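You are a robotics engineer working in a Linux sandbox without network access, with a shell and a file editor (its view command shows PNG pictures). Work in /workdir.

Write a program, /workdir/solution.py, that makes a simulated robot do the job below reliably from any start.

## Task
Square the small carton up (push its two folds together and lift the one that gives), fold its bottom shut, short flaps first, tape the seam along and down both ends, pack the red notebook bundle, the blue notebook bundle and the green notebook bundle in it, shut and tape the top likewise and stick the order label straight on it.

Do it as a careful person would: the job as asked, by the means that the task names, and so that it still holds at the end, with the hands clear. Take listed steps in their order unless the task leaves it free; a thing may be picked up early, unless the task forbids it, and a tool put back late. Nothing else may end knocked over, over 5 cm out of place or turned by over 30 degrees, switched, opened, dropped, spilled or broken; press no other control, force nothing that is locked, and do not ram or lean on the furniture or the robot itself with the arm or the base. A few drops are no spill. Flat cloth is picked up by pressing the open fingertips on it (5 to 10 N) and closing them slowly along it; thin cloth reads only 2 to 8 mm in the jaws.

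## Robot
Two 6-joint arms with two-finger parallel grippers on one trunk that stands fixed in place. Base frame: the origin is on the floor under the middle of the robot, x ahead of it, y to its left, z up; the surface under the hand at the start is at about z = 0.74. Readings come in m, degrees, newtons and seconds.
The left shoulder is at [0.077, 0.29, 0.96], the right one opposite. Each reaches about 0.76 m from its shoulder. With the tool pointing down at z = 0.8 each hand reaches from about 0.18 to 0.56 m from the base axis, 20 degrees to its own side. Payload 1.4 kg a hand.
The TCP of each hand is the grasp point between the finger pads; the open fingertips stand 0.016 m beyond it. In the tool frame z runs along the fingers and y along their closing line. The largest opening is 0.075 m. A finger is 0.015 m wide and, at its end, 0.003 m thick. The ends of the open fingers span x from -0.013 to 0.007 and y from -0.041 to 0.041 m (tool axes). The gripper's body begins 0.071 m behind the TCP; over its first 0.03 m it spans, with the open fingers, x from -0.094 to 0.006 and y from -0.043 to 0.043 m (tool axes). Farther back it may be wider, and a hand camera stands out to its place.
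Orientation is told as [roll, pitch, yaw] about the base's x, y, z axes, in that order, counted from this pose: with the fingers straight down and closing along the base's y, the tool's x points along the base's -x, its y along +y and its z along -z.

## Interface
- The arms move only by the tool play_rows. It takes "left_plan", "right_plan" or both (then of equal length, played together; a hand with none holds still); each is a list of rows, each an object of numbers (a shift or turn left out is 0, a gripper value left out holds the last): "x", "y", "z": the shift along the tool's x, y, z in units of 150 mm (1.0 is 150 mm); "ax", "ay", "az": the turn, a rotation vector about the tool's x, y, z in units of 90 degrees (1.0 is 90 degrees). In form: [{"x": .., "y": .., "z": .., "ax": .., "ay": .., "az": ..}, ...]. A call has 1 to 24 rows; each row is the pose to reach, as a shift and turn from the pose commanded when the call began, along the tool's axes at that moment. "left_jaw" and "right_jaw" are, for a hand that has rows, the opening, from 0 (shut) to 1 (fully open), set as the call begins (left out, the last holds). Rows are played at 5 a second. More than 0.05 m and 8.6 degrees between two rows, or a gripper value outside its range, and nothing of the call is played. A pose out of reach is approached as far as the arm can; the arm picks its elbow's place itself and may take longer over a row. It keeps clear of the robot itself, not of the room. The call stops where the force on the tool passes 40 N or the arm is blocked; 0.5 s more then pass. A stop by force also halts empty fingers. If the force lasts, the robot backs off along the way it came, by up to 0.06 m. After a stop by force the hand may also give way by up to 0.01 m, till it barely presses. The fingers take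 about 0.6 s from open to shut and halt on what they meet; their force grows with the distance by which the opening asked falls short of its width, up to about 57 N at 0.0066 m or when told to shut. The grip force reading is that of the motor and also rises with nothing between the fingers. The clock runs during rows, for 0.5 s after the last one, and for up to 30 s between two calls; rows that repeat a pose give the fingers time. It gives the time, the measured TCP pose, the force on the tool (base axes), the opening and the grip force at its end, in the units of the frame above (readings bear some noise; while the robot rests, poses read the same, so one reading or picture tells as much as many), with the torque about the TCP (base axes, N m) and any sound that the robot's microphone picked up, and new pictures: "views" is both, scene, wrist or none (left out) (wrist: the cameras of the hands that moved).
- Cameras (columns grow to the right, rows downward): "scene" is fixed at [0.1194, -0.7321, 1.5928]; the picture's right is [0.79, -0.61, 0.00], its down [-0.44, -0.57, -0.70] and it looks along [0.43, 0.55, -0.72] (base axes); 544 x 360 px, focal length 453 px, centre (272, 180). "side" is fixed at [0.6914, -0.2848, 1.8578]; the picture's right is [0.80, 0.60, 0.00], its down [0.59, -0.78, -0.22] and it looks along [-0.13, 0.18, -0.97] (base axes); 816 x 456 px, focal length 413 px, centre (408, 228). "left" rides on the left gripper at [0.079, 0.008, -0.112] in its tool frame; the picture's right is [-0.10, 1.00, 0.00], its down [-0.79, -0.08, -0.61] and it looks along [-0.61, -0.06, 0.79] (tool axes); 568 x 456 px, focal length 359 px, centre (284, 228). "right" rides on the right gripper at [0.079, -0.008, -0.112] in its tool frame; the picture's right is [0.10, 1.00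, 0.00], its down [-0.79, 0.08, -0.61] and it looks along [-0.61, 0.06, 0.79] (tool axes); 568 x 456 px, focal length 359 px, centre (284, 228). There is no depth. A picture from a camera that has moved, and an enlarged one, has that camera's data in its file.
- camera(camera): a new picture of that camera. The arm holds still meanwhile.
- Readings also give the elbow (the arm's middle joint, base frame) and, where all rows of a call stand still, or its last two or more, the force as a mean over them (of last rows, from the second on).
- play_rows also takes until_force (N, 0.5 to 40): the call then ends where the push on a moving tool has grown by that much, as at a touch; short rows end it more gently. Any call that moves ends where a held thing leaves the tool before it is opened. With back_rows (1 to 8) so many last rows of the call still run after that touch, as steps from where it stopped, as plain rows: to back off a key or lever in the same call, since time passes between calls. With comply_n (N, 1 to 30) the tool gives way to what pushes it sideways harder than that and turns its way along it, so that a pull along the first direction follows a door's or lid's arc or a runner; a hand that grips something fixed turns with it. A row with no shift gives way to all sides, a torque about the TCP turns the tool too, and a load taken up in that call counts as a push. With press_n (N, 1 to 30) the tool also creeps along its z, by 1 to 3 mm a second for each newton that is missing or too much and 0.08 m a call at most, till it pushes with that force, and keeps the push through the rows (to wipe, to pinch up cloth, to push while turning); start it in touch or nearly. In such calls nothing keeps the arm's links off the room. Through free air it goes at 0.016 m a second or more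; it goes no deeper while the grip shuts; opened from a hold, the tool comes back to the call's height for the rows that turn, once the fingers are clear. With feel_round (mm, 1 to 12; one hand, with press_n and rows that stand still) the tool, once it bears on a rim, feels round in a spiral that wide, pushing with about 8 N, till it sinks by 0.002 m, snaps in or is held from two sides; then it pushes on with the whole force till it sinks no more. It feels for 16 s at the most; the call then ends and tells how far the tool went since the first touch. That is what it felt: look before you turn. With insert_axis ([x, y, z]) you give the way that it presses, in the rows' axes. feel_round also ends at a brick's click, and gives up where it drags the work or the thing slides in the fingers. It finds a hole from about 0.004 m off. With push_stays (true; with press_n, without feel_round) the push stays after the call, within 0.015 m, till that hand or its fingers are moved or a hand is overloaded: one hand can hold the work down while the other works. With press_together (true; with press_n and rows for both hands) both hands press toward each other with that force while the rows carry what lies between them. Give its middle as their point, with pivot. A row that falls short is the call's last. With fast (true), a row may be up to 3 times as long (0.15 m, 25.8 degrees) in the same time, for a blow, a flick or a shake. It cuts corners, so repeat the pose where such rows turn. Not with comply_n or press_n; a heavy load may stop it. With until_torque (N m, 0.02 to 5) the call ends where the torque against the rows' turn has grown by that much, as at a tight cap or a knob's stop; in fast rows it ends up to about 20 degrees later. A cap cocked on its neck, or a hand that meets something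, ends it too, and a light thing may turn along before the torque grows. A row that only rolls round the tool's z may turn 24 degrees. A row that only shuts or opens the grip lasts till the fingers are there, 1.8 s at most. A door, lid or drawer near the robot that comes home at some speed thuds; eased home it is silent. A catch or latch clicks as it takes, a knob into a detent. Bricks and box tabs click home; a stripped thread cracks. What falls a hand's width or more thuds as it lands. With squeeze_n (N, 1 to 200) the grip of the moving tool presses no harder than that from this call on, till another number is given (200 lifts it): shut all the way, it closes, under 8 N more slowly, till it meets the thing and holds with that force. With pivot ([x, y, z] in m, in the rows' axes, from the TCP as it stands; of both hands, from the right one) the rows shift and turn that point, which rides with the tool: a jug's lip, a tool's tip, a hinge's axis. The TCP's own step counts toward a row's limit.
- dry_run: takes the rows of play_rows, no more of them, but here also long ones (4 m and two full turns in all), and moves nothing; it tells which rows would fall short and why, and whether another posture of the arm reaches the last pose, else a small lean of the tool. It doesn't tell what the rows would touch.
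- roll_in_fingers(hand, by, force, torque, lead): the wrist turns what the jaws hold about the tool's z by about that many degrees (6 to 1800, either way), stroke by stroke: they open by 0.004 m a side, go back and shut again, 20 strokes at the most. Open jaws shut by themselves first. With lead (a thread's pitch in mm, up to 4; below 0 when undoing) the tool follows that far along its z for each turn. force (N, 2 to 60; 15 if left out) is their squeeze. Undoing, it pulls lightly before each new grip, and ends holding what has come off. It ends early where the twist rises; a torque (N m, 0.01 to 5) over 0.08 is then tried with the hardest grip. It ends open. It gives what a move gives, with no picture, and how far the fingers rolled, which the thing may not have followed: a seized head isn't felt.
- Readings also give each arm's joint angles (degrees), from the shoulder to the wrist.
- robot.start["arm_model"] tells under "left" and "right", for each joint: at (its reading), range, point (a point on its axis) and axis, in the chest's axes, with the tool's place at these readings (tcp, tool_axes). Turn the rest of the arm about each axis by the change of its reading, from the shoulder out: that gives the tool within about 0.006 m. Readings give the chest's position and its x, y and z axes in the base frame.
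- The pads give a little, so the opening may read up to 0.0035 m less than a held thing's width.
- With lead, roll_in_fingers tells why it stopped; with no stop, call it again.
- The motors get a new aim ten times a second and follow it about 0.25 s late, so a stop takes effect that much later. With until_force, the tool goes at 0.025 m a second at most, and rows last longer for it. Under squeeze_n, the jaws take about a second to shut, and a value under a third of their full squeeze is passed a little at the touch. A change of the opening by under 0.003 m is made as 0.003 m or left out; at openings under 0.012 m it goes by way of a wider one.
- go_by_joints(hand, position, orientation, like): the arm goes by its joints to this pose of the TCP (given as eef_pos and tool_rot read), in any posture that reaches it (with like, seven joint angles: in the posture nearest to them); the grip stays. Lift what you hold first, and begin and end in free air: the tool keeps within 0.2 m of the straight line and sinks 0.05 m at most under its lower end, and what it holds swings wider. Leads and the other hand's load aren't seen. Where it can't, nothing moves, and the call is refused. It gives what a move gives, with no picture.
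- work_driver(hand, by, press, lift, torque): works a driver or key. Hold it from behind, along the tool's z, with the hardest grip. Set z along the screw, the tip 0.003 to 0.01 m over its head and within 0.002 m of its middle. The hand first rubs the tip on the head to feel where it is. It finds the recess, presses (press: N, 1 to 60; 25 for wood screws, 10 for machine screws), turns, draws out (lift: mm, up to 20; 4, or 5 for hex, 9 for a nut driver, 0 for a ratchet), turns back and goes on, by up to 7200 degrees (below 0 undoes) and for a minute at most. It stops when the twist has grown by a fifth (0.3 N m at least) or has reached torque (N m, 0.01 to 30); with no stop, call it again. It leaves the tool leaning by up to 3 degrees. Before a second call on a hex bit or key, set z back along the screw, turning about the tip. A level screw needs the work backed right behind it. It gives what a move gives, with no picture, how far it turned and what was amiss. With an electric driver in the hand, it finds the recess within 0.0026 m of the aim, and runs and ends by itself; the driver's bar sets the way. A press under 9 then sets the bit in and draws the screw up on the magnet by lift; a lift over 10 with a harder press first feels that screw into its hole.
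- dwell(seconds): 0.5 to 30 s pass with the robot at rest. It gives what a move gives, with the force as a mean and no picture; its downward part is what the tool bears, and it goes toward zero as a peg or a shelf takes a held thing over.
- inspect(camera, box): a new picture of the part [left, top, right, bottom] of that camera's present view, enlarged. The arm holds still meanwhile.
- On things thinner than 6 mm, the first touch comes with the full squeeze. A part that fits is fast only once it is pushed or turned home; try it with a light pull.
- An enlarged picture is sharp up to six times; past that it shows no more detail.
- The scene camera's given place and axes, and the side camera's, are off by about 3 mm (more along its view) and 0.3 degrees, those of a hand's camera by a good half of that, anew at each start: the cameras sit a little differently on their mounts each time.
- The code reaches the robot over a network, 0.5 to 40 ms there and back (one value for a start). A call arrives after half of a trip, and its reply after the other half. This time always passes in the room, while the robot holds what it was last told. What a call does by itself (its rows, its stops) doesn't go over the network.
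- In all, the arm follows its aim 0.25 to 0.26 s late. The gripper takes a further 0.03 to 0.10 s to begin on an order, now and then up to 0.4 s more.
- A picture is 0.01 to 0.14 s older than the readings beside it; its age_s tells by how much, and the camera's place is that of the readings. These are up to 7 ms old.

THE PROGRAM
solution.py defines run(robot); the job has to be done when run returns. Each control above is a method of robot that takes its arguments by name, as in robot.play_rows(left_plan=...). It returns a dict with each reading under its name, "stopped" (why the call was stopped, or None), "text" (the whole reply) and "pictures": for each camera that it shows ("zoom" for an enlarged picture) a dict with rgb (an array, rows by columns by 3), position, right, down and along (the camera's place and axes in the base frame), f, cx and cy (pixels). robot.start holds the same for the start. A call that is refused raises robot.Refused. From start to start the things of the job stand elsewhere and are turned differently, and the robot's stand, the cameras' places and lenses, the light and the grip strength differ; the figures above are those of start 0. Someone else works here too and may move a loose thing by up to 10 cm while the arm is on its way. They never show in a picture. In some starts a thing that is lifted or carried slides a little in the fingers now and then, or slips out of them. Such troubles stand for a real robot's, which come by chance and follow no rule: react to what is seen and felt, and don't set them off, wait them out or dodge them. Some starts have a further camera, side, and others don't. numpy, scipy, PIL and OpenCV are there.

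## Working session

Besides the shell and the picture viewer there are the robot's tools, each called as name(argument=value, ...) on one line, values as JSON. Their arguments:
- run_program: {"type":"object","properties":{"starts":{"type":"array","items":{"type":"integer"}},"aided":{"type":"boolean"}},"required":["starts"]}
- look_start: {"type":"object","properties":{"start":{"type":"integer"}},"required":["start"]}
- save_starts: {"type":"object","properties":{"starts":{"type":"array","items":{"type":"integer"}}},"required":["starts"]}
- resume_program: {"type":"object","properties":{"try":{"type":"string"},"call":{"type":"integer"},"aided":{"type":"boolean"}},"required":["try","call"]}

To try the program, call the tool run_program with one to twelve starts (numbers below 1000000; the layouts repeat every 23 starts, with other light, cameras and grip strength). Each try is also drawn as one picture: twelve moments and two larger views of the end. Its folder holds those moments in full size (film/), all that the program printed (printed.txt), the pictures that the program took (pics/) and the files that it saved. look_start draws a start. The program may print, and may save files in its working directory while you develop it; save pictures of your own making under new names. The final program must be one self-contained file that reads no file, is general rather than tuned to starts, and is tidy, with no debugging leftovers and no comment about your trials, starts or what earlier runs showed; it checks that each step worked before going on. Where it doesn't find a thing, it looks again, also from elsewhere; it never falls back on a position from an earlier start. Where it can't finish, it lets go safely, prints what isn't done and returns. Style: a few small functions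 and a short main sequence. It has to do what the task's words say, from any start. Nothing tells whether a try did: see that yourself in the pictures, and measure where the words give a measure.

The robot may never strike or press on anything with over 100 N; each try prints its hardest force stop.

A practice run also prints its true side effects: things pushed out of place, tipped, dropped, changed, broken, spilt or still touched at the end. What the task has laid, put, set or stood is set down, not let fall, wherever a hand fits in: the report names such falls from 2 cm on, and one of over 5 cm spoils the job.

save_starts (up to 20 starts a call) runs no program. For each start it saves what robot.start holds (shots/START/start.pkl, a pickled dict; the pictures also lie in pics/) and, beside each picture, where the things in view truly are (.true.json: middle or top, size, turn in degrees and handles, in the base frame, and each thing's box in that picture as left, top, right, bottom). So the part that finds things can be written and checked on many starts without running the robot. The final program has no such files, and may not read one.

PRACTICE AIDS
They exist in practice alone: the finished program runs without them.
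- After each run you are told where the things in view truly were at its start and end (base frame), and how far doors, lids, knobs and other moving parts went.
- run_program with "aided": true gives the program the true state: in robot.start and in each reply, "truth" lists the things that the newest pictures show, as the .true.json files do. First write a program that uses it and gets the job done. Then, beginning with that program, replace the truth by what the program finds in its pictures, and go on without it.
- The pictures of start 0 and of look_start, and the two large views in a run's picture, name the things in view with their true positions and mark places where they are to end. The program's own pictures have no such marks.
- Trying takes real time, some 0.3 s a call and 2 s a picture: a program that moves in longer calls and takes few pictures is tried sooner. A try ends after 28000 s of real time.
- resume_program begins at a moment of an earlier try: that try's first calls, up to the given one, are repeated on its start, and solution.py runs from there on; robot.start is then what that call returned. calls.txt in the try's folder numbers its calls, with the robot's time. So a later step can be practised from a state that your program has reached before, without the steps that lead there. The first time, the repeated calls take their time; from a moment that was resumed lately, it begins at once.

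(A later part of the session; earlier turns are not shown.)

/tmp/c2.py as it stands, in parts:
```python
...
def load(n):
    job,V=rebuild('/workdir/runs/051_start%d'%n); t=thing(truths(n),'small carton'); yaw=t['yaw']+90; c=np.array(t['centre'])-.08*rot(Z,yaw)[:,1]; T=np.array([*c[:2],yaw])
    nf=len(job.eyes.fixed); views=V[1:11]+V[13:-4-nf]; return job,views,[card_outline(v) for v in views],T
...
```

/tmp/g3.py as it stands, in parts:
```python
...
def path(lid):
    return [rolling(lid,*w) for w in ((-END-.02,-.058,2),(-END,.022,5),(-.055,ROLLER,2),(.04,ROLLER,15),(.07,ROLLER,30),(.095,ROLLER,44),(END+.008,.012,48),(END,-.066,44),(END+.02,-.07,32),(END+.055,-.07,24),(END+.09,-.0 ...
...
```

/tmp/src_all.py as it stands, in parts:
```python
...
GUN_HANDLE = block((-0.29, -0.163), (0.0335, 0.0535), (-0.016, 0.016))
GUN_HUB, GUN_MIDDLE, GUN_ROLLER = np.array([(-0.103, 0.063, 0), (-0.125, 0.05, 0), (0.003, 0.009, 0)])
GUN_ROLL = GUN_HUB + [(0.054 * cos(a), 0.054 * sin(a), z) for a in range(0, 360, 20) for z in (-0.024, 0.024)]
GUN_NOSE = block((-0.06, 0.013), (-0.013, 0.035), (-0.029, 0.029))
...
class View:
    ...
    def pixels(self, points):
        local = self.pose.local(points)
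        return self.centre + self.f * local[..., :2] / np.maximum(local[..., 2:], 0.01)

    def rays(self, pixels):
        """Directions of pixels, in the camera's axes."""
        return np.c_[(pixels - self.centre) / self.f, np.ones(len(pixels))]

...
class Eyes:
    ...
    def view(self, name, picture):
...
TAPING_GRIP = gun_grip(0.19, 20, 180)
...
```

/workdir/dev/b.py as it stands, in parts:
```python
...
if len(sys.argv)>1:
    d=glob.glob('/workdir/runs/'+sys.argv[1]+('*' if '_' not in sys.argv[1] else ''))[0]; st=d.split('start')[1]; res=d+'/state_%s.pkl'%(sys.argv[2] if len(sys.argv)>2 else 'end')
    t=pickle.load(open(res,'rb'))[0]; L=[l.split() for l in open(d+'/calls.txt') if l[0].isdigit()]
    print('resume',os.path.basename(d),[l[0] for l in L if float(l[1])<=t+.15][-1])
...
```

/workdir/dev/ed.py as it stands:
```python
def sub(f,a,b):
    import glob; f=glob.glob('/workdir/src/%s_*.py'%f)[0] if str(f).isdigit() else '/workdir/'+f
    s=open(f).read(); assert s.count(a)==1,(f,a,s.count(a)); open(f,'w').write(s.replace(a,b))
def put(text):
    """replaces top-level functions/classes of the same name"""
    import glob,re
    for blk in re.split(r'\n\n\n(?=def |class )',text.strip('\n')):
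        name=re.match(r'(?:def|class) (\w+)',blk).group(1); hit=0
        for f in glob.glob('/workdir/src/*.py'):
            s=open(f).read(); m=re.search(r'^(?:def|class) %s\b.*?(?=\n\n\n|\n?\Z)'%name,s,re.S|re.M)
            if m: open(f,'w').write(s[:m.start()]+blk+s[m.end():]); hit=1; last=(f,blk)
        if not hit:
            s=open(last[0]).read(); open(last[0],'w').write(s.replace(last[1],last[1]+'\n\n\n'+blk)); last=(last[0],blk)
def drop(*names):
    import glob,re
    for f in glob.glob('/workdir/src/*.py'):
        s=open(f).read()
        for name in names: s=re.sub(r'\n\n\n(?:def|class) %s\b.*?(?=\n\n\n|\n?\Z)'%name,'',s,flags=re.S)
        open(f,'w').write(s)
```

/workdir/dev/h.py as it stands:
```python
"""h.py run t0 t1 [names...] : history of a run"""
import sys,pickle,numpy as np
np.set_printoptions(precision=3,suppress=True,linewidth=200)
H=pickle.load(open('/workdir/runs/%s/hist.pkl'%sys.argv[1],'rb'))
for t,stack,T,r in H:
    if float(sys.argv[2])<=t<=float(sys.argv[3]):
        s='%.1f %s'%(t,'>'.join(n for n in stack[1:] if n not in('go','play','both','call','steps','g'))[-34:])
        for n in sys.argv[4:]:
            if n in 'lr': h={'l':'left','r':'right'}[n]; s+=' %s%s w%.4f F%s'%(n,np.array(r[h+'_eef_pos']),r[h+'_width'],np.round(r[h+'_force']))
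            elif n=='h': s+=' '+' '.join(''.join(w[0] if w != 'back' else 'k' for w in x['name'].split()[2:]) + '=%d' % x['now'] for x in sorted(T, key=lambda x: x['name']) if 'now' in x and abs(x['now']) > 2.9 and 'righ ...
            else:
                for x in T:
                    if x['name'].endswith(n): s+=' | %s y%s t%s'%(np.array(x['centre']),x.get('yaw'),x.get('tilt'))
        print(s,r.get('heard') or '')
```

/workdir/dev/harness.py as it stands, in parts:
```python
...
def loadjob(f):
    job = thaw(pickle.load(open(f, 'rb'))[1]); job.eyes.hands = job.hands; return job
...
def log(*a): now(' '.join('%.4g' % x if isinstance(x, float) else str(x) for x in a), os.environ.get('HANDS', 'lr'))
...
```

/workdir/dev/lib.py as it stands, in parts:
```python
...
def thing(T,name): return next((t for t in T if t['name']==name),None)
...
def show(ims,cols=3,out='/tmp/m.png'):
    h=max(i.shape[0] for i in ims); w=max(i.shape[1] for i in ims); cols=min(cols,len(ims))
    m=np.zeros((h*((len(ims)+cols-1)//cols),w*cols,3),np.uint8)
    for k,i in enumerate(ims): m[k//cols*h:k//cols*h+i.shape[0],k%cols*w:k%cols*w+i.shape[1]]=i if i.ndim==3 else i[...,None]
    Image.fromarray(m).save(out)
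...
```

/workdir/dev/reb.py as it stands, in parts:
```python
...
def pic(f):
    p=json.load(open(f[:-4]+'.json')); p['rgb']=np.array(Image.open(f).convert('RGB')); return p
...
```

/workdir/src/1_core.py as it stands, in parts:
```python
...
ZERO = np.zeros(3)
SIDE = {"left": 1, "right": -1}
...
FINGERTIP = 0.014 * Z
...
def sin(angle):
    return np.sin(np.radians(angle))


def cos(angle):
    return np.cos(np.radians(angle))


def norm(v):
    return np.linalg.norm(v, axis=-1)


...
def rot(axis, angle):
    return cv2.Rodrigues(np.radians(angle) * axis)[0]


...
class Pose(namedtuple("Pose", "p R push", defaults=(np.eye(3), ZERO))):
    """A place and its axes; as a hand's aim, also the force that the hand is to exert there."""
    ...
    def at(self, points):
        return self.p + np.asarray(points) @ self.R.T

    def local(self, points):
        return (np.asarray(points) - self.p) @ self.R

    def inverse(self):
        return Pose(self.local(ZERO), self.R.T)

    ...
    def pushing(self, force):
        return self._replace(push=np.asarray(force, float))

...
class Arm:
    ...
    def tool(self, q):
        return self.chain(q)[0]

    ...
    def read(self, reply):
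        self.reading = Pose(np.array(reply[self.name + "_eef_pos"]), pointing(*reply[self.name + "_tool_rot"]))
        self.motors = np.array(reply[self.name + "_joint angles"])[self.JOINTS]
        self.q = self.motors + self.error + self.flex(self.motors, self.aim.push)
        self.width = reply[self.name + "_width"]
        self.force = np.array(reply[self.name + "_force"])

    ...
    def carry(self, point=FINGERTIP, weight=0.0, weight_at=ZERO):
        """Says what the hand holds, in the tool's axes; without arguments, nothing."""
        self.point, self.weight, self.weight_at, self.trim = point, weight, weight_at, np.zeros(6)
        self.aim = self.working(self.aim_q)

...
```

```bash
cd /workdir && python3 dev/h.py 076_start112 776 840 r gun | cut -c1-200; echo; python3 dev/h.py 076_start107 396 413 r gun | cut -c1-200; cat runs/076_start112/printed.txt | tail -5
```

```text
776.0 e>despite_slips>bring_gun>take_gun r[ 0.299 -0.684  0.803] w0.0218 F[-1.  4. -6.] | [ 0.346 -0.648  0.802] y17.0 t0 
777.6 e_top>tape>despite_slips>bring_gun r[ 0.298 -0.678  0.951] w0.0218 F[ 0.  2. -8.] | [ 0.344 -0.643  0.951] y17.0 t0 
783.0 tape>despite_slips>bring_gun>swing r[ 0.452 -0.548  1.008] w0.0218 F[ 0.  0. -5.] | [ 0.442 -0.504  0.983] y91.0 t46 
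788.3 tape>despite_slips>bring_gun>swing r[ 0.551 -0.385  1.074] w0.0218 F[ 6. -5.  0.] | [ 0.551 -0.391  1.019] y139.0 t85 
790.0 tape>despite_slips>bring_gun>swing r[ 0.568 -0.336  1.09 ] w0.0218 F[-0. -1. -5.] | [ 0.582 -0.348  1.037] y54.0 t91 
791.9 tape_top>tape>tape_first_end>swing r[ 0.568 -0.336  1.09 ] w0.0218 F[ 2. -2. -5.] | [ 0.582 -0.348  1.037] y55.0 t91 
792.6 ape_top>tape>tape_first_end>settle r[ 0.568 -0.336  1.09 ] w0.0218 F[ 2. -0. -4.] | [ 0.582 -0.348  1.037] y55.0 t91 
795.6 tape_top>tape>tape_first_end r[ 0.568 -0.336  1.09 ] w0.0218 F[ 2. -1. -4.] | [ 0.582 -0.348  1.037] y53.0 t91 
797.1 tape_top>tape>tape_first_end r[ 0.592 -0.228  1.006] w0.0218 F[ 1. -2. -1.] | [ 0.608 -0.243  0.952] y-21.0 t91 
797.8 ape_top>tape>tape_first_end>settle r[ 0.592 -0.229  1.003] w0.0218 F[ 0. -0. -1.] | [ 0.608 -0.244  0.948] y-22.0 t91 
798.5 ape_top>tape>tape_first_end>settle r[ 0.593 -0.229  1.002] w0.0218 F[ 2. -1. -1.] | [ 0.608 -0.244  0.948] y-22.0 t91 
799.2 ape_top>tape>tape_first_end>settle r[ 0.593 -0.23   1.002] w0.0218 F[ 1. -1. -2.] | [ 0.609 -0.244  0.947] y-23.0 t91 
800.4 tape_top>tape>tape_first_end r[ 0.576 -0.208  1.003] w0.0218 F[ 8. -6. -2.] | [ 0.594 -0.226  0.948] y-11.0 t92 rip, snap, rip
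801.5 tape_top>tape>tape_first_end r[ 0.576 -0.207  1.02 ] w0.0218 F[ 5. -4. -6.] | [ 0.594 -0.226  0.965] y-22.0 t91 rip
802.6 tape_top>tape>tape_first_end r[ 0.577 -0.207  1.042] w0.0218 F[ 3. -4. -6.] | [ 0.595 -0.226  0.986] y-24.0 t91 rip
806.9 tape_top>tape>tape_first_end r[ 0.518 -0.162  1.063] w0.0218 F[ 2. -1.  3.] | [ 0.534 -0.177  1.009] y-4.0 t91 rip, rip
809.0 _top>tape>tape_seam_and_second_end r[ 0.518 -0.162  1.063] w0.0218 F[ 4. -2.  4.] | [ 0.534 -0.177  1.009] y1.0 t91 
811.2 _top>tape>tape_seam_and_second_end r[ 0.518 -0.162  1.063] w0.0218 F[ 3. -1.  2.] | [ 0.534 -0.177  1.009] y3.0 t91 
813.7 _top>tape>tape_seam_and_second_end r[ 0.517 -0.162  1.063] w0.0218 F[ 4. -1.  5.] | [ 0.533 -0.177  1.009] y6.0 t91 
817.0 _top>tape>tape_seam_and_second_end r[0.314 0.021 1.044] w0.0218 F[ 1. -2.  5.] | [ 0.356 -0.011  1.007] y-39.0 t92 rip, rip, rip
820.8 _top>tape>tape_seam_and_second_end r[0.28  0.05  0.996] w0.0218 F[-1.  1. -1.] | [0.321 0.018 0.964] y-42.0 t91 
821.8 _top>tape>tape_seam_and_second_end r[0.288 0.042 1.   ] w0.0218 F[-6.  6. -4.] | [0.328 0.013 0.966] y-41.0 t91 rip
822.9 _top>tape>tape_seam_and_second_end r[0.292 0.041 0.985] w0.0218 F[-6.  4. -2.] | [0.332 0.013 0.95 ] y-39.0 t92 rip
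824.0 _top>tape>tape_seam_and_second_end r[0.293 0.041 0.964] w0.0218 F[-6.  4. -1.] | [0.333 0.014 0.929] y-39.0 t92 
827.1 _top>tape>tape_seam_and_second_end r[0.315 0.06  0.989] w0.0218 F[-3. -5. -6.] | [0.341 0.037 0.933] y-40.0 t91 
831.6 _top>tape>tape_seam_and_second_end r[ 0.571 -0.345  1.093] w0.0218 F[-9.  6. -8.] | [ 0.584 -0.356  1.041] y-16.0 t90 snap
834.1 _top>tape>tape_seam_and_second_end r[ 0.57  -0.345  1.093] w0.0218 F[-7.  4. -8.] | [ 0.584 -0.356  1.041] y-17.0 t90 
838.3 tape_top>tape>lay_gun_down>swing r[ 0.516 -0.456  1.064] w0.0000 F[ 0. -0.  0.] thud

396.7 ottom>tape>despite_slips>bring_gun r[ 0.334 -0.66   0.95 ] w0.0220 F[ 0.  3. -7.] | [ 0.353 -0.638  0.95 ] y21.0 t1 
402.2 tape>despite_slips>bring_gun>swing r[ 0.488 -0.536  1.045] w0.0218 F[-2.  2. -6.] | [ 0.462 -0.507  1.019] y94.0 t50 
407.5 tape>despite_slips>bring_gun>swing r[ 0.576 -0.371  1.129] w0.0218 F[ 0.  1. -6.] | [ 0.585 -0.39   1.078] y126.0 t90 
409.8 tape>despite_slips>bring_gun>swing r[ 0.588 -0.321  1.177] w0.0000 F[ 4. -3.  3.] thud
410.6 tape_bottom>tape>despite_slips r[ 0.589 -0.32   1.179] w0.0000 F[-6.  2. -3.] 
FAILED Slipped('something slipped out of the right hand') ['steps', 'tape_top', 'tape', 'lay_gun_down', 'swing', 'go', 'play'] 324
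```

View /workdir/runs/076_start115/film.png

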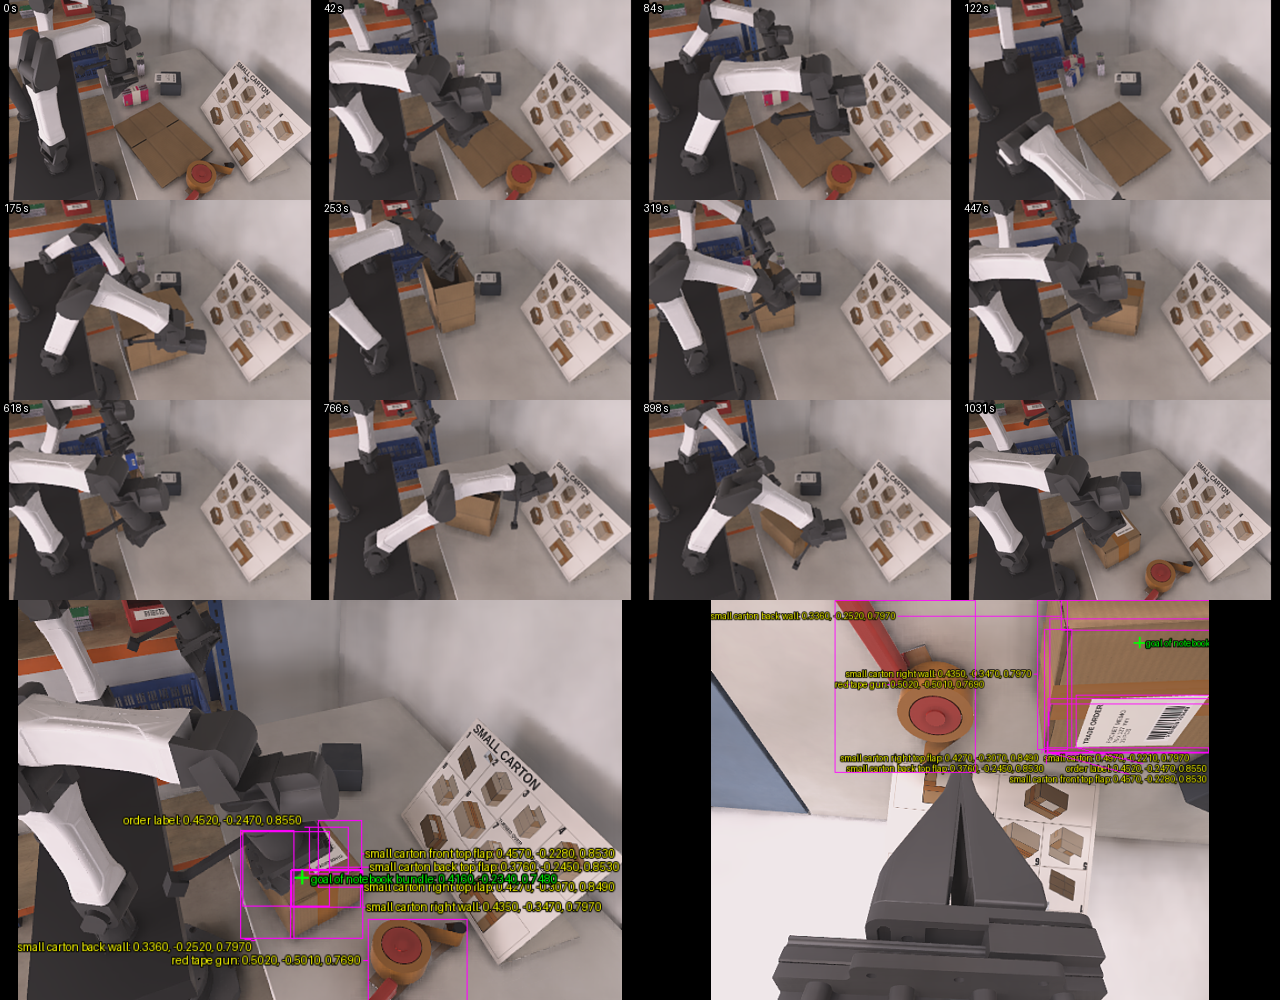

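```bash
cd /workdir && ls runs/076_start107/film | tail -4; python3 - <<'E'
from PIL import Image
ims=[Image.open(f'runs/076_start{s}/film.png').crop((0,600,1280,1000)) for s in (107,112,113)]
m=Image.new('RGB',(1280,1200))
for k,i in enumerate(ims): m.paste(i,(0,400*k))
m.save('/tmp/m.png')
E
python3 - <<'E'
import pickle,glob,numpy as np
# all slips so far
for d in sorted(glob.glob('/workdir/runs/0[5-7]*')):
    try: L=open(d+'/log.txt').read()
    except: continue
    n=[l[:60] for l in L.splitlines() if 'left the tool' in l and 'heard' not in l]
    if n: print(d[-14:],n)
E
```

```text
08_238s.png
09_303s.png
10_357s.png
11_427s.png
s/074_start104 ['  NOTE 376 stopped in row 5 (right hand) the held thing left']
s/075_start107 ['  NOTE 811 stopped in row 5 (left hand) the held thing left ']
s/076_start106 ['  NOTE 117 stopped in row 6 (left h the held thing left the ']
s/076_start107 ['  NOTE 410 stopped in row 6 (right  the held thing left the ']
s/076_start112 ['  NOTE 838 stopped in row 17 (right the held thing left the ']
s/076_start113 ['  NOTE 795 stopped in row 5 (right  the held thing left the ', '  NOTE 1048 stopped in row 4 (right  the held thing left the']
```

View /tmp/m.png

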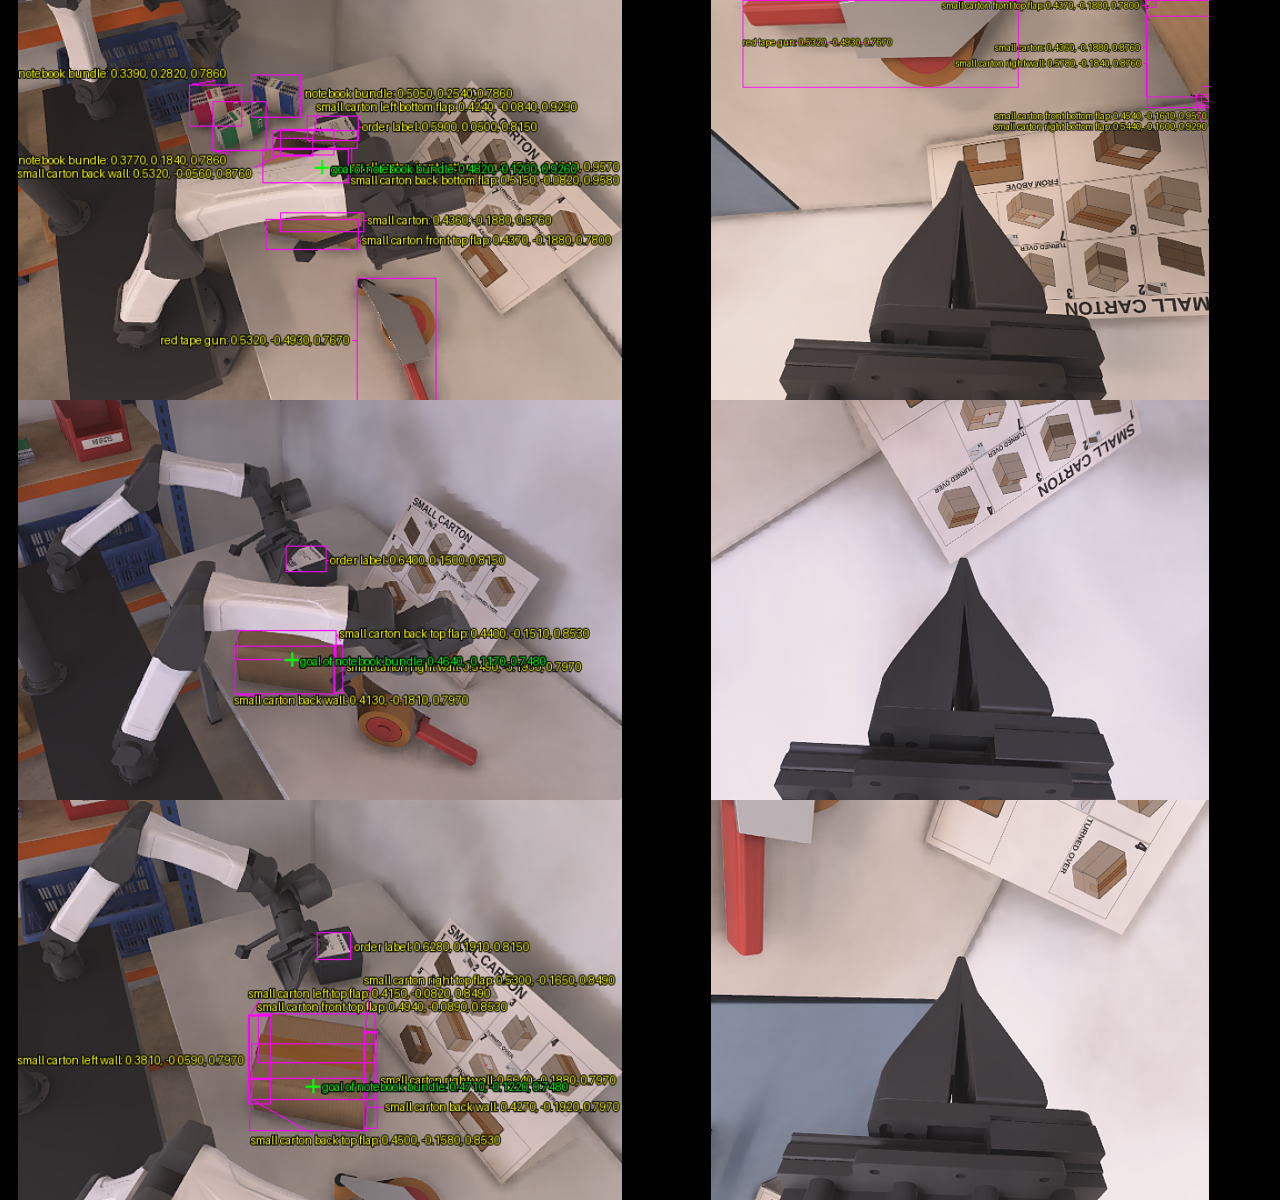

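```bash
cd /workdir && cat dev/reb.py; cat dev/draw.py; cat mont.py; ls runs/076_start107/pics | tail -30 | tr '\n' ' '; python3 mont.py /tmp/m.png 3 480 $(ls runs/076_start107/pics/*right.png | tail -9 | head -6)
```

```text
"""rebuilds views from a run's pictures"""
import sys; sys.path.insert(0,'/workdir/dev')
from lib import *
def pic(f):
    p=json.load(open(f[:-4]+'.json')); p['rgb']=np.array(Image.open(f).convert('RGB')); return p
def rebuild(d):
    st=dict(start(2)); st['pictures']={f.split('_')[-1][:-4]:pic(f) for f in glob.glob(d+'/pics/000_*.png')}
    job=Job(Still(st)); out=[]
    mounts={h:Pose(np.array([.079,.008*SIDE[h],-.112]),np.eye(3)) for h in SIDE}
    s2=start(2)
    for h in SIDE: p=s2['pictures'][h]; mounts[h]=job.hands[h].reading.inverse()@Pose(np.array(p['position']),axes(p['along'],p['right']))
    for f in sorted(glob.glob(d+'/pics/*.png')):
        k,name=f.split('/')[-1][:-4].split('_')
        if k=='000': continue
        p=pic(f)
        if name=='zoom': name=min(job.eyes.fixed,key=lambda c:norm(np.subtract(job.eyes.fixed[c]['position'],p['position'])))
        if name in SIDE:
            arm=job.hands[name]; arm.reading=Pose(np.array(p['position']),axes(p['along'],p['right']))@mounts[name].inverse(); arm.q=arm.posture(arm.reading@Pose(FINGERTIP)).round(1); arm.q=arm.q+arm.flex(arm.q,ZERO); arm.width=0
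        v=job.eyes.view(name,p); v.rgb=p['rgb']; out.append(v)
    return job,out
import cv2, numpy as np
def draw(groups, S=620):
    """groups: list of (balls, colour); top view and view from behind"""
    ims=[]
    for f in (lambda b:((.42-b[1])*S,(.66-b[0])*S), lambda b:((.42-b[1])*S,(1.36-b[2])*S)):
        im=np.full((400,520,3),255,np.uint8)
        for B,c in groups:
            for b in B: cv2.circle(im,tuple(map(int,f(b))),max(1,int(b[3]*S)),c,1)
        ims.append(im)
    return np.vstack(ims)
import sys
from PIL import Image, ImageDraw
# usage: mont.py out cols width files...
out,cols,w=sys.argv[1],int(sys.argv[2]),int(sys.argv[3]); fs=sys.argv[4:]
ims=[Image.open(f).convert('RGB') for f in fs]
ims=[i.resize((w,int(i.height*w/i.width)),Image.LANCZOS) for i in ims]
rows=[ims[i:i+cols] for i in range(0,len(ims),cols)]
H=sum(max(i.height for i in r) for r in rows)
m=Image.new('RGB',(w*cols,H)); y=0;k=0
for r in rows:
    for j,i in enumerate(r):
        ImageDraw.Draw(i).text((3,3),fs[k].split('/')[-1],fill=(255,255,0)); k+=1
        m.paste(i,(j*w,y))
    y+=max(i.height for i in r)
m.save(out)
266_zoom.json 266_zoom.png 281_left.json 281_left.png 283_right.json 283_right.png 284_zoom.json 284_zoom.png 285_zoom.json 285_zoom.png 288_right.json 288_right.png 294_right.json 294_right.png 308_right.json 308_right.png 310_right.json 310_right.png 312_right.json 312_right.png 314_right.json 314_right.png 316_right.json 316_right.png 319_right.json 319_right.png 321_right.json 321_right.png 323_right.json 323_right.png 
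```

View /tmp/m.png

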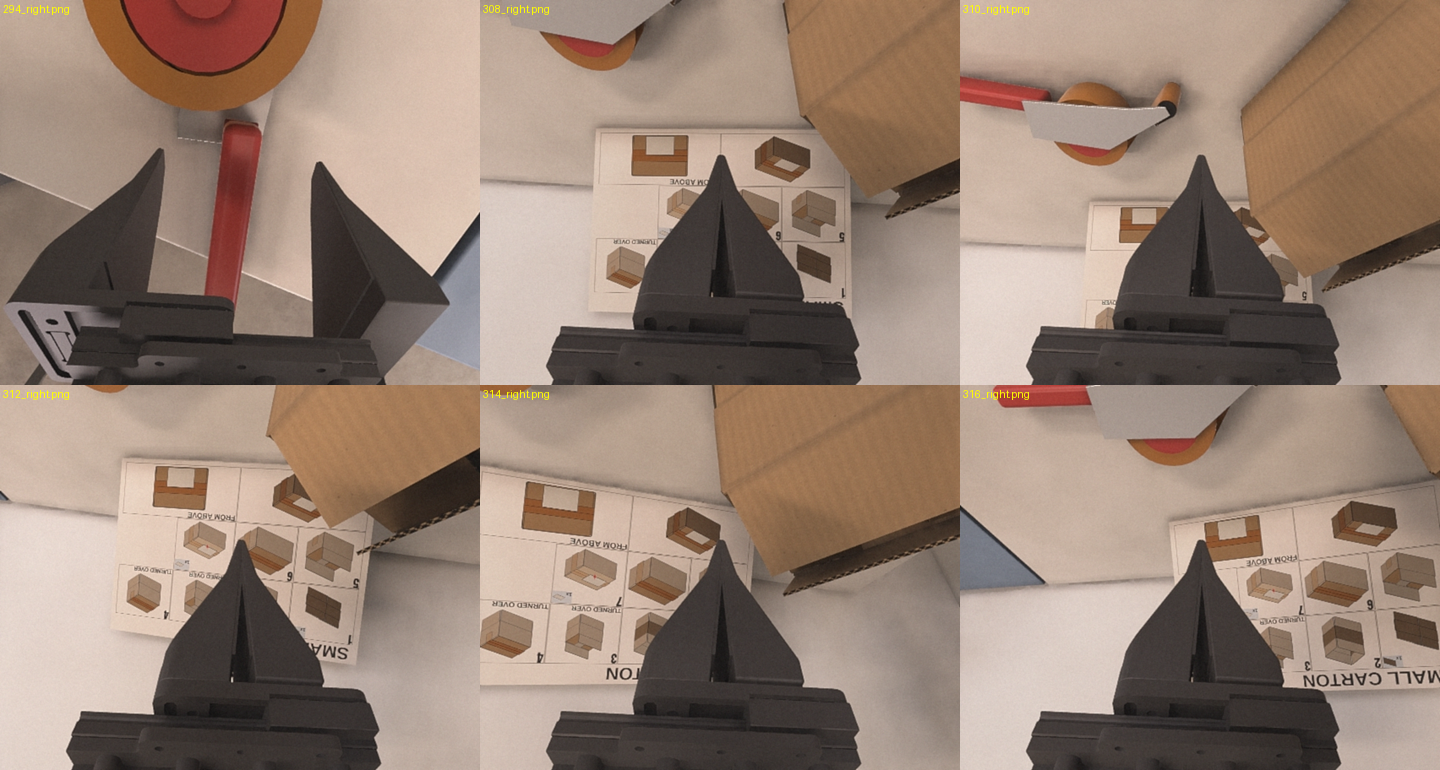

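```bash
cd /workdir && cat > /tmp/sl.py <<'E'
import sys; sys.path.insert(0,'/workdir/dev')
from lib import *
for d in sorted(glob.glob('/workdir/runs/07[456]_*')):
    if not os.path.exists(d+'/state_1.pkl'): continue
    job=loadjob(d+'/state_1.pkl'); H=pickle.load(open(d+'/hist.pkl','rb'))
    out=[]; cur=None
    for h,nm,lo,hi in (('right','red tape gun',.018,.026),('left','notebook bundle',.038,.049)):
        arm=job.hands[h]; seg=[]
        for t,st,T,r in H:
            if h+'_width' not in r: continue
            if lo<r[h+'_width']<hi and r[h+'_grasp_force']>15:
                arm.aim=arm.aim.pushing(ZERO); arm.read(r); P=arm.tool(arm.q)
                c=[x for x in T if x['name'].endswith(nm) and norm(np.array(x['centre'])-P.p)<.12]
                if c and not any(s.startswith('tape_f') or s.startswith('tape_s') for s in st): seg.append((t,P.local(c[0]['centre'])*1e3))
            elif seg:
                A=np.array([s[1] for s in seg]); out.append('%s%.0f%s'%(nm[0],seg[0][0],(A[-1]-A[0]).round().astype(int))); seg=[]
    print(d[-12:],*out)
E
python3 /tmp/sl.py
```

```text
074_start104 r162[2 0 3] r373[-1 -1  2] n92[-1  2  0] n114[ 1 -1 -3]
074_start105 r166[1 2 2] n91[ 2 -5 -2] n116[-3 -1 -2]
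074_start106 r113[ 0 -4  3] n92[-1  0  2]
074_start107 r161[ 2  1 -1] n90[ -1 111   2] n113[ 2 -3 -4]
075_start104 r160[ 1 -1  2] r376[0 0 0] n94[-1  1  0] n112[ 1 -1 -1] n597[-2  3  4] n632[  5 -56  -4] n666[   4 -107    1]
075_start105 r168[-1  4  0] r387[ 0  0 -1] n95[ 2 -2 -1] n119[-1  0 -2] n605[0 3 2] n635[  5 -53  -2] n668[  -2 -106   -1]
075_start106 r115[-1 -2  4] r383[-4  0  4] n93[-1 -1 -2]
075_start107 r160[ 2  1 -1] r375[1 1 0] r520[1 0 1] n91[ -4 111  -2] n114[ 7 -2  3] n745[-2  3  6] n778[ -7 -49   7] n809[0 0 0] n824[   6 -105    0]
075_start108 r140[-2  3  3] r358[0 0 0] n90[ 1 -1  0] n584[-2  2  3] n620[  1 -53   0] n652[  -3 -110    1]
075_start109 r161[ 2 -2  1] r382[-2  0  4] n94[-1 -3 -1] n118[  8   7 -13] n610[-4  0  6] n642[ -6 -57  -1] n674[ -3 -41   6]
075_start110 r115[-3  4  6] r388[5 0 4] n94[ 3 -3 -1] n605[-5 -2  3] n638[ -7 -58   1] n669[  -9 -112    2]
075_start111 r119[-1 -1  2] r360[0 0 0] r517[-1  1  0] n95[-3  4 -2]
076_start106 n115[0 0 0] n141[ 0 -2 -1]
076_start107 r170[ 3  1 -1] r394[ -6 -12   6] n91[ -2 110  -2] n114[ 2 -3 -3]
076_start111 r116[ 0 -1  1] r367[-1  1 -1] r831[-2  0 -1] r1061[ 2 -1 -2] n92[-3  3 -2] n616[-1 -1  4] n653[ -4 -54  -1] n686[  -5 -108    3]
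076_start112 r111[ 3  3 -1] r356[ 0  0 -1] r775[3 8 0] n91[ 4 -4  2] n583[1 2 2] n614[ -3 -53   0] n651[  -5 -109    0]
076_start113 r116[0 5 0] r365[-2  1 -1] r792[-4  0  1] r812[ 2 -1  3] r980[17  6  0] n94[ 1 -1  4] n593[0 0 2] n627[  1 -56   7] n664[   3 -111   10]
076_start114 r193[ 1  8 -2] r414[0 0 0] r834[0 0 0] r1058[ 2 -8  0] n94[ 2 -1 -1] n115[-50  92   7] n143[ 0 -2 -1] n642[-2  5  1] n675[ -4 -55  -1] n710[  -3 -107    0]
076_start115 r111[1 3 2] r354[ 1 -1 -1] r786[0 0 0] r1014[-1 -2 -2] n87[-1 -4 -1] n581[0 4 2] n612[ -7 -51   1] n658[  -6 -105    2]
076_start116 r133[0 4 2] r370[ 1 -1  0] r784[ 1 -1  1] r1013[-2 -2 -2] n91[-29  97   4] n112[-1 -1 -2] n596[0 3 2] n628[  3 -52  -1] n658[   0 -104    2]
```

```bash
cd /workdir && cat > /tmp/sl2.py <<'E'
import sys; sys.path.insert(0,'/workdir/dev')
from lib import *
for d,t0,t1 in (('076_start107',390,412),('076_start112',770,840),('076_start113',808,880),('076_start113',975,1050),('076_start115',780,850)):
    d='/workdir/runs/'+d
    job=loadjob(d+'/state_1.pkl'); H=pickle.load(open(d+'/hist.pkl','rb')); arm=job.hands.right; print(d[-3:]); last=None
    for t,st,T,r in H:
        if t0<t<t1 and 'right_width' in r and .018<r['right_width']<.026:
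            arm.carry(weight=4.0,weight_at=FINGERTIP+TAPING_GRIP.local(GUN_MIDDLE)); arm.read(r); P=arm.tool(arm.q)
            c=thing(T,'red tape gun')
            if c:
                v=np.r_[P.local(c['centre']),P.local(c['handles'][0])]*1e3
                if last is None or abs(v-last).max()>3.5: print('  %.0f'%t,st[-3][:12],v.round(),c['tilt']); last=v
E
python3 /tmp/sl2.py
```

```text
107
  394 grip [ 51. -19.  12. -36.  -1. -19.] 0
  397 bring_gun [ 48. -22.  12. -39.  -4. -20.] 1
  402 swing [ 45. -15.  16. -43.   2. -19.] 50
  408 swing [ 42. -30.  19. -45. -13. -15.] 90
112
  775 grip [ 42. -21.  10. -46.  -3. -22.] 0
  778 bring_gun [ 39. -23.  11. -49.  -6. -22.] 0
  783 swing [ 47. -20.  10. -41.  -4. -25.] 46
  788 swing [ 44. -14.  10. -43.   5. -24.] 85
  797 tape_first_e [ 40. -17.  12. -46.   3. -22.] 91
  800 tape_first_e [ 41. -21.  11. -45.  -1. -22.] 92
  807 tape_first_e [ 39. -17.  12. -48.   3. -21.] 91
  817 tape_seam_an [ 43. -21.  17. -45.  -3. -15.] 92
  821 tape_seam_an [ 42. -16.  18. -45.   3. -15.] 91
  823 tape_seam_an [ 39. -15.  19. -49.   2. -15.] 92
  827 tape_seam_an [ 43. -16.  18. -45.   1. -15.] 91
  832 tape_seam_an [ 41. -11.  12. -46.   7. -22.] 90
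113
  812 grip [ 38. -27.   8. -49. -11. -23.] 0
  820 swing [ 50. -24.   6. -36.  -8. -29.] 50
  825 swing [ 48. -14.   9. -38.   4. -28.] 91
  837 tape_first_e [ 45. -20.   8. -40.   1. -29.] 94
  850 tape_seam_an [ 42. -16.  11. -43.   4. -27.] 94
  854 tape_seam_an [ 43. -20.  13. -43.  -0. -22.] 94
  857 tape_seam_an [ 42. -16.  13. -44.   4. -22.] 93
  868 tape_seam_an [ 46. -14.   8. -40.   5. -28.] 93
  876 swing [ 53. -21.   8. -33.  -4. -30.] 56
113
  980 grip [ 40. -27.   8. -47. -11. -24.] 0
  989 swing [ 52. -25.   5. -35.  -9. -28.] 47
  994 swing [ 52. -15.   7. -34.   3. -29.] 86
  1004 tape_first_e [ 48. -15.   9. -39.   4. -26.] 92
  1008 tape_first_e [ 49. -19.   7. -37.   1. -27.] 93
  1014 tape_first_e [ 45. -17.   9. -40.   3. -27.] 92
  1025 tape_seam_an [ 44. -21.  12. -42.   0. -22.] 93
  1028 tape_seam_an [ 44. -16.  13. -43.   4. -21.] 92
  1039 tape_seam_an [ 48. -13.   9. -38.   6. -26.] 92
  1047 swing [ 57. -20.   8. -30.  -3. -27.] 59
115
  786 grip [ 49. -20.  13. -39.  -5. -19.] 0
  794 swing [ 53. -18.  10. -34.  -4. -25.] 49
  800 swing [ 49. -12.  10. -38.   5. -25.] 88
  809 tape_first_e [ 45. -12.  12. -41.   5. -24.] 92
  813 tape_first_e [ 46. -18.  11. -40.   1. -24.] 93
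  819 tape_first_e [ 45. -15.  11. -41.   5. -24.] 92
  829 tape_seam_an [ 47. -18.  13. -40.   1. -21.] 93
  833 tape_seam_an [ 46. -14.  14. -40.   4. -20.] 92
  844 tape_seam_an [ 46. -10.  11. -40.   7. -23.] 92
```

```bash
cd /workdir && cat > dev/v.py <<'E'
"""views of a run as the program had them: views(dir, state, first call, last call)"""
import sys; sys.path.insert(0,'/workdir/dev')
from lib import *
from reb import pic
def views(d,state,k0=1,k1=10**6):
    d='/workdir/runs/'+d; job=loadjob(d+'/state_%s.pkl'%state if '/' not in state else state); H=pickle.load(open(d+'/hist.pkl','rb')); out=[]
    tm={int(l.split()[0]):float(l.split()[1]) for l in open(d+'/calls.txt') if l[0].isdigit()}
    for f in sorted(glob.glob(d+'/pics/*.png'),key=lambda f:int(f.split('/')[-1].split('_')[0])):
        k,name=f.split('/')[-1][:-4].split('_'); k=int(k)
        if not k0<=k<=k1: continue
        p=pic(f)
        if name=='zoom': name=min(job.eyes.fixed,key=lambda c:norm(np.subtract(job.eyes.fixed[c]['position'],p['position'])))
        h=[h for h in H if h[0]<=tm[k]+.05 and 'left_width' in h[3]][-1]
        for a in SIDE: job.hands[a].aim=job.hands[a].aim.pushing(ZERO); job.hands[a].read(h[3])
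        v=job.eyes.view(name,p); v.rgb=p['rgb']; v.k=k; v.t=tm[k]; v.stack=h[1]; v.T={}
        for g in H:
            if g[0]<=tm[k]+.05: v.T.update({t['name']:t for t in g[2]})
        out.append(v)
    return job,out
def over(v,parts,col=(0,255,0),im=None):
    im=v.rgb.copy() if im is None else im
    for p in parts: cv2.polylines(im,[cv2.convexHull(np.int32(v.pixels(p)))],True,col)
    return im
E
head -5 runs/076_start107/calls.txt; grep -n "^31[01] " runs/076_start107/calls.txt
cat > /tmp/a.py <<'E'
import sys; sys.path.insert(0,'/workdir/dev')
from v import *
job,V=views('076_start107','turned0',308,323)
v=V[1]; t=v.T['red tape gun']; print(t)
G=Pose(np.array(t['centre']),rot(Z,t['yaw'])@rot(X,180))@Pose(-np.array([-.137,.06,0])); print(G.at([-.23,.0435,0]))
ims=[cv2.resize(over(v,[G.at(GUN_HANDLE),G.at(GUN_ROLL),G.at(GUN_NOSE)])[:230,:340],None,fx=2,fy=2) for v in (V[1],V[4],V[5],V[6])]
show(ims,2)
E
python3 /tmp/a.py
```

```text
1 2.5 s play_rows
2 4.6 s play_rows
3 4.7 s camera
4 8.0 s play_rows
5 8.1 s cameraTraceback (most recent call last):
  File "/tmp/a.py", line 3, in <module>
    job,V=views('076_start107','turned0',308,323)
          ~~~~~^^^^^^^^^^^^^^^^^^^^^^^^^^^^^^^^^^
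  File "/workdir/dev/v.py", line 13, in views
    h=[h for h in H if h[0]<=tm[k]+.05 and 'left_width' in h[3]][-1]
                             ~~^^^
KeyError: 308
```

View /tmp/m.png

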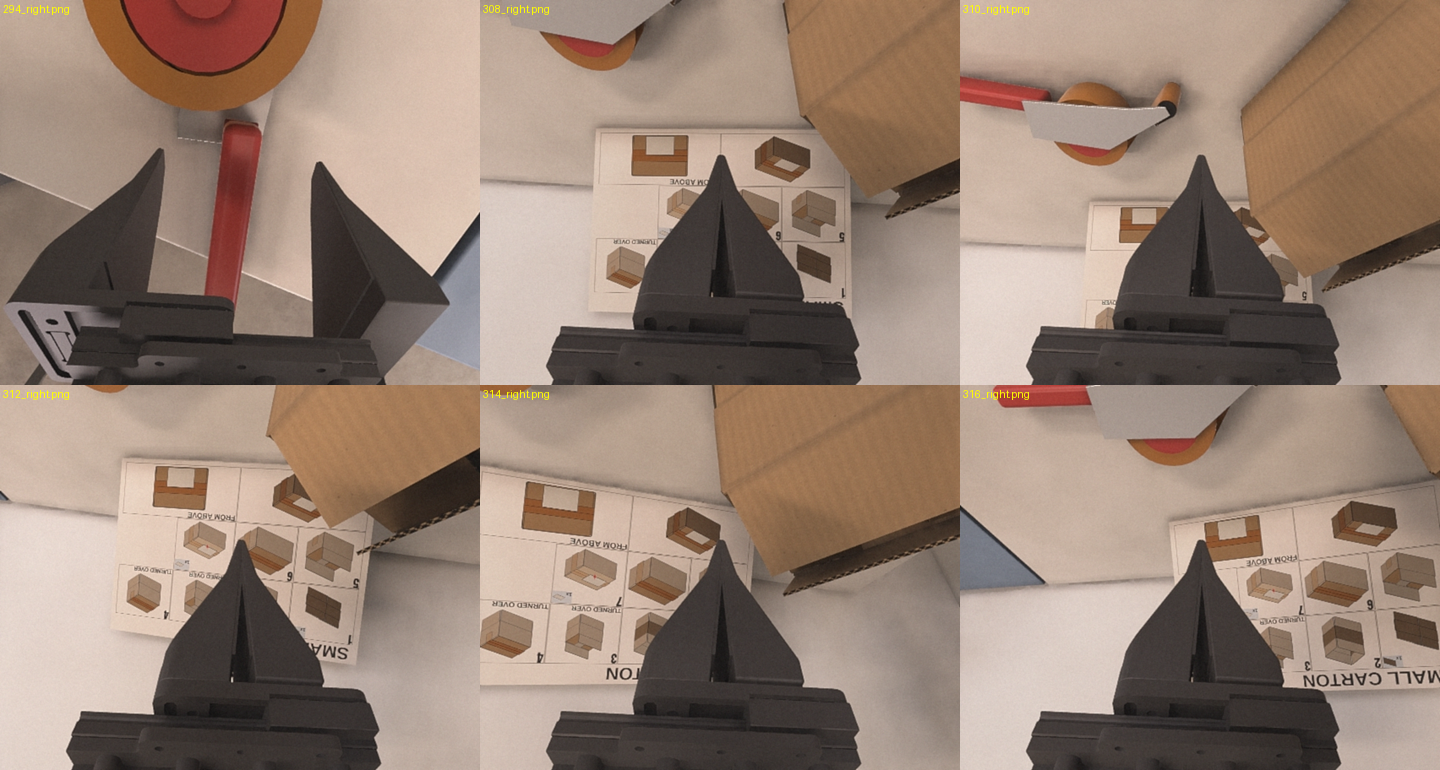

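```bash
cd /workdir && python3 - <<'E'
import sys; sys.path.insert(0,'dev')
from ed import *
sub('dev/v.py',"""    tm={int(l.split()[0]):float(l.split()[1]) for l in open(d+'/calls.txt') if l[0].isdigit()}
    for f in sorted(glob.glob(d+'/pics/*.png'),key=lambda f:int(f.split('/')[-1].split('_')[0])):
""","""    num=lambda f:int(f.split('/')[-1].split('_')[0]); F=[f for f in sorted(glob.glob(d+'/pics/*.png'),key=num) if num(f)]
    tm=dict(zip(map(num,F[::-1]),[float(l.split()[1]) for l in open(d+'/calls.txt') if l[0].isdigit() and ('camera' in l or 'inspect' in l)][::-1]))
    for f in F:
""")
E
python3 /tmp/a.py
```

```text
{'name': 'red tape gun', 'centre': [0.536, -0.493, 0.767], 'size': [0.307, 0.125, 0.058], 'yaw': 86.0, 'tilt': 175, 'foot_top_z': [0.726, 0.809], 'handles': [[0.511, -0.584, 0.761]]}
[ 0.513 -0.585  0.767]
```

View /tmp/m.png

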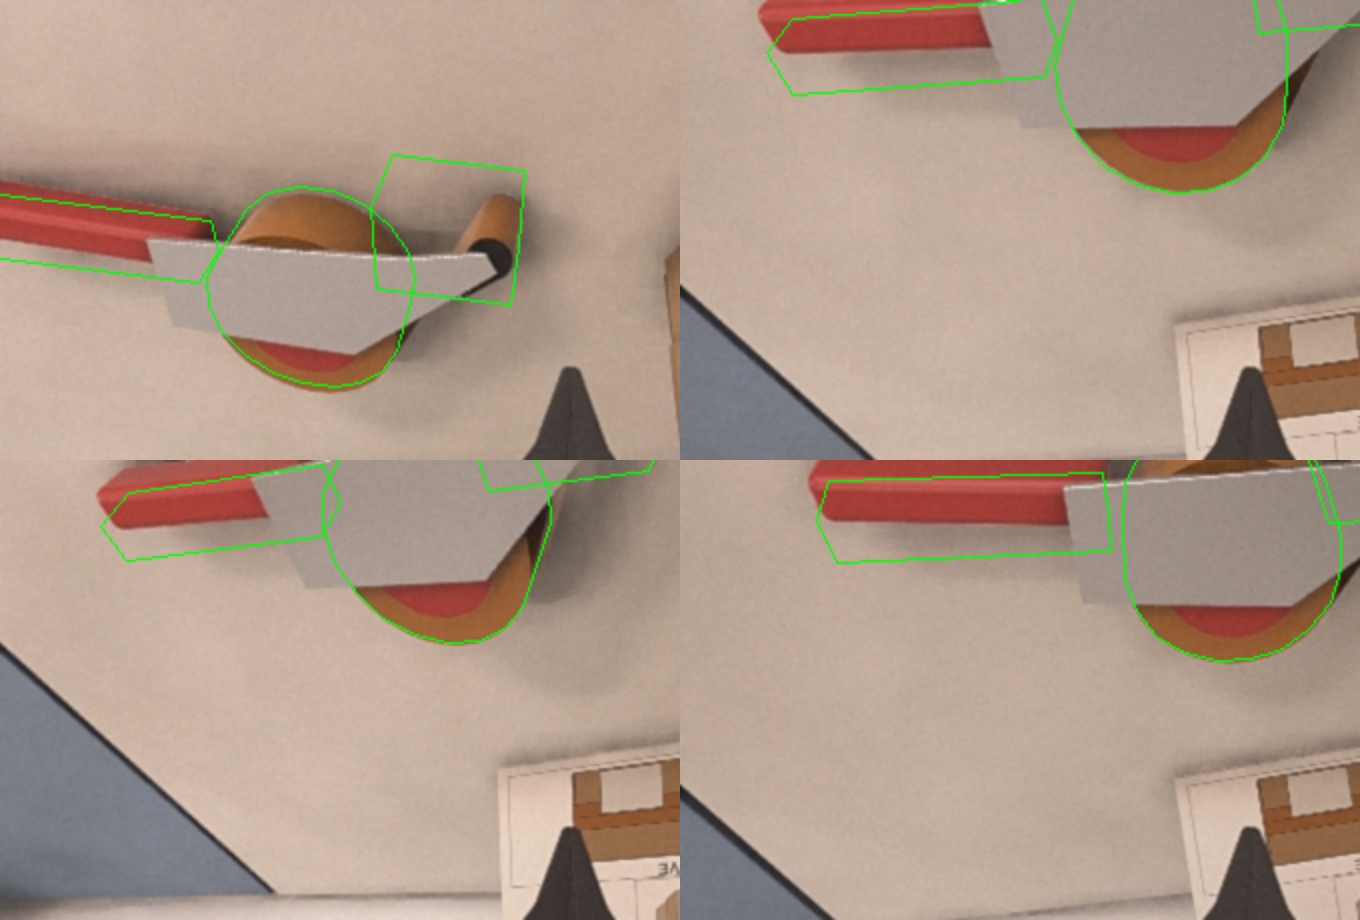

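```bash
cd /workdir && cat >> dev/v.py <<'E'
def tgun(t):
    def mk(x,R): return Pose(np.array(t['centre'])+x[:3],rot(x[3:],57.3)@R)@Pose(-np.array([-.137,.06,0]))
    def res(x,R):
        P=mk(x,R); a=P.R[:,0]; h=abs(P.R[2])@[.307,.125,.058]
        return np.r_[x[:3]*1e3,(P.at([-.23,.0435,0])-t['handles'][0])*1e3,np.degrees(np.arccos(np.clip(P.R[2,2],-1,1)))-t['tilt'],57*(a[1]*cos(t['yaw'])-a[0]*sin(t['yaw'])),(h-np.ptp(t['foot_top_z']))*500 if 'foot_top_z' in t else 0]
    S=[(least_squares(res,np.zeros(6)+.01,args=(R,)),R) for R in [rot(Z,t['yaw'])@rot(X,a) for a in (5,90,175,-90)]]
    s,R=min(S,key=lambda s:s[0].cost); return mk(s.x,R)
E
cat > /tmp/a.py <<'E'
import sys; sys.path.insert(0,'/workdir/dev')
from v import *
job,V=views('076_start107','turned0',308,323)
v=V[1]; G=tgun(v.T['red tape gun']); print(G.R, G.p)
def back(v,px,z):
    C=G.inverse()@v.pose; r=v.rays(np.array(px)/2-.25)@C.R.T; return C.p+r*(z-C.p[2])/r[:,2:]
print(back(v,[(147,240),(172,325),(355,355),(497,272),(488,253),(380,258)],-.028))
print(back(V[6],np.array([(1064,489),(1084,603),(1290,606)])-(680,460),-.028))
PL=np.array([(x,y,-.028) for x,y in ((-.177,.03),(-.177,.088),(-.085,.088),(.004,.01),(0,.002))])
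RL=GUN_ROLLER+[(0.0125*cos(a),0.0125*sin(a),z) for a in range(0,360,45) for z in (-.024,.024)]
ims=[cv2.resize(over(v,[G.at(GUN_HANDLE),G.at(GUN_ROLL),G.at(PL),G.at(RL)])[:230,:340],None,fx=2,fy=2) for v in (V[1],V[6])]
show(ims,2)
E
python3 /tmp/a.py
```

```text
[[ 0.083  0.994  0.074]
 [ 0.995 -0.086  0.048]
 [ 0.054  0.069 -0.996]] [ 0.487 -0.351  0.77 ]
[[-0.18   0.027 -0.028]
 [-0.179  0.08  -0.028]
 [-0.074  0.082 -0.028]
 [ 0.005  0.013 -0.028]
 [-0.     0.003 -0.028]
 [-0.057  0.016 -0.028]]
[[-0.178  0.021 -0.028]
 [-0.177  0.076 -0.028]
 [-0.074  0.077 -0.028]]
```

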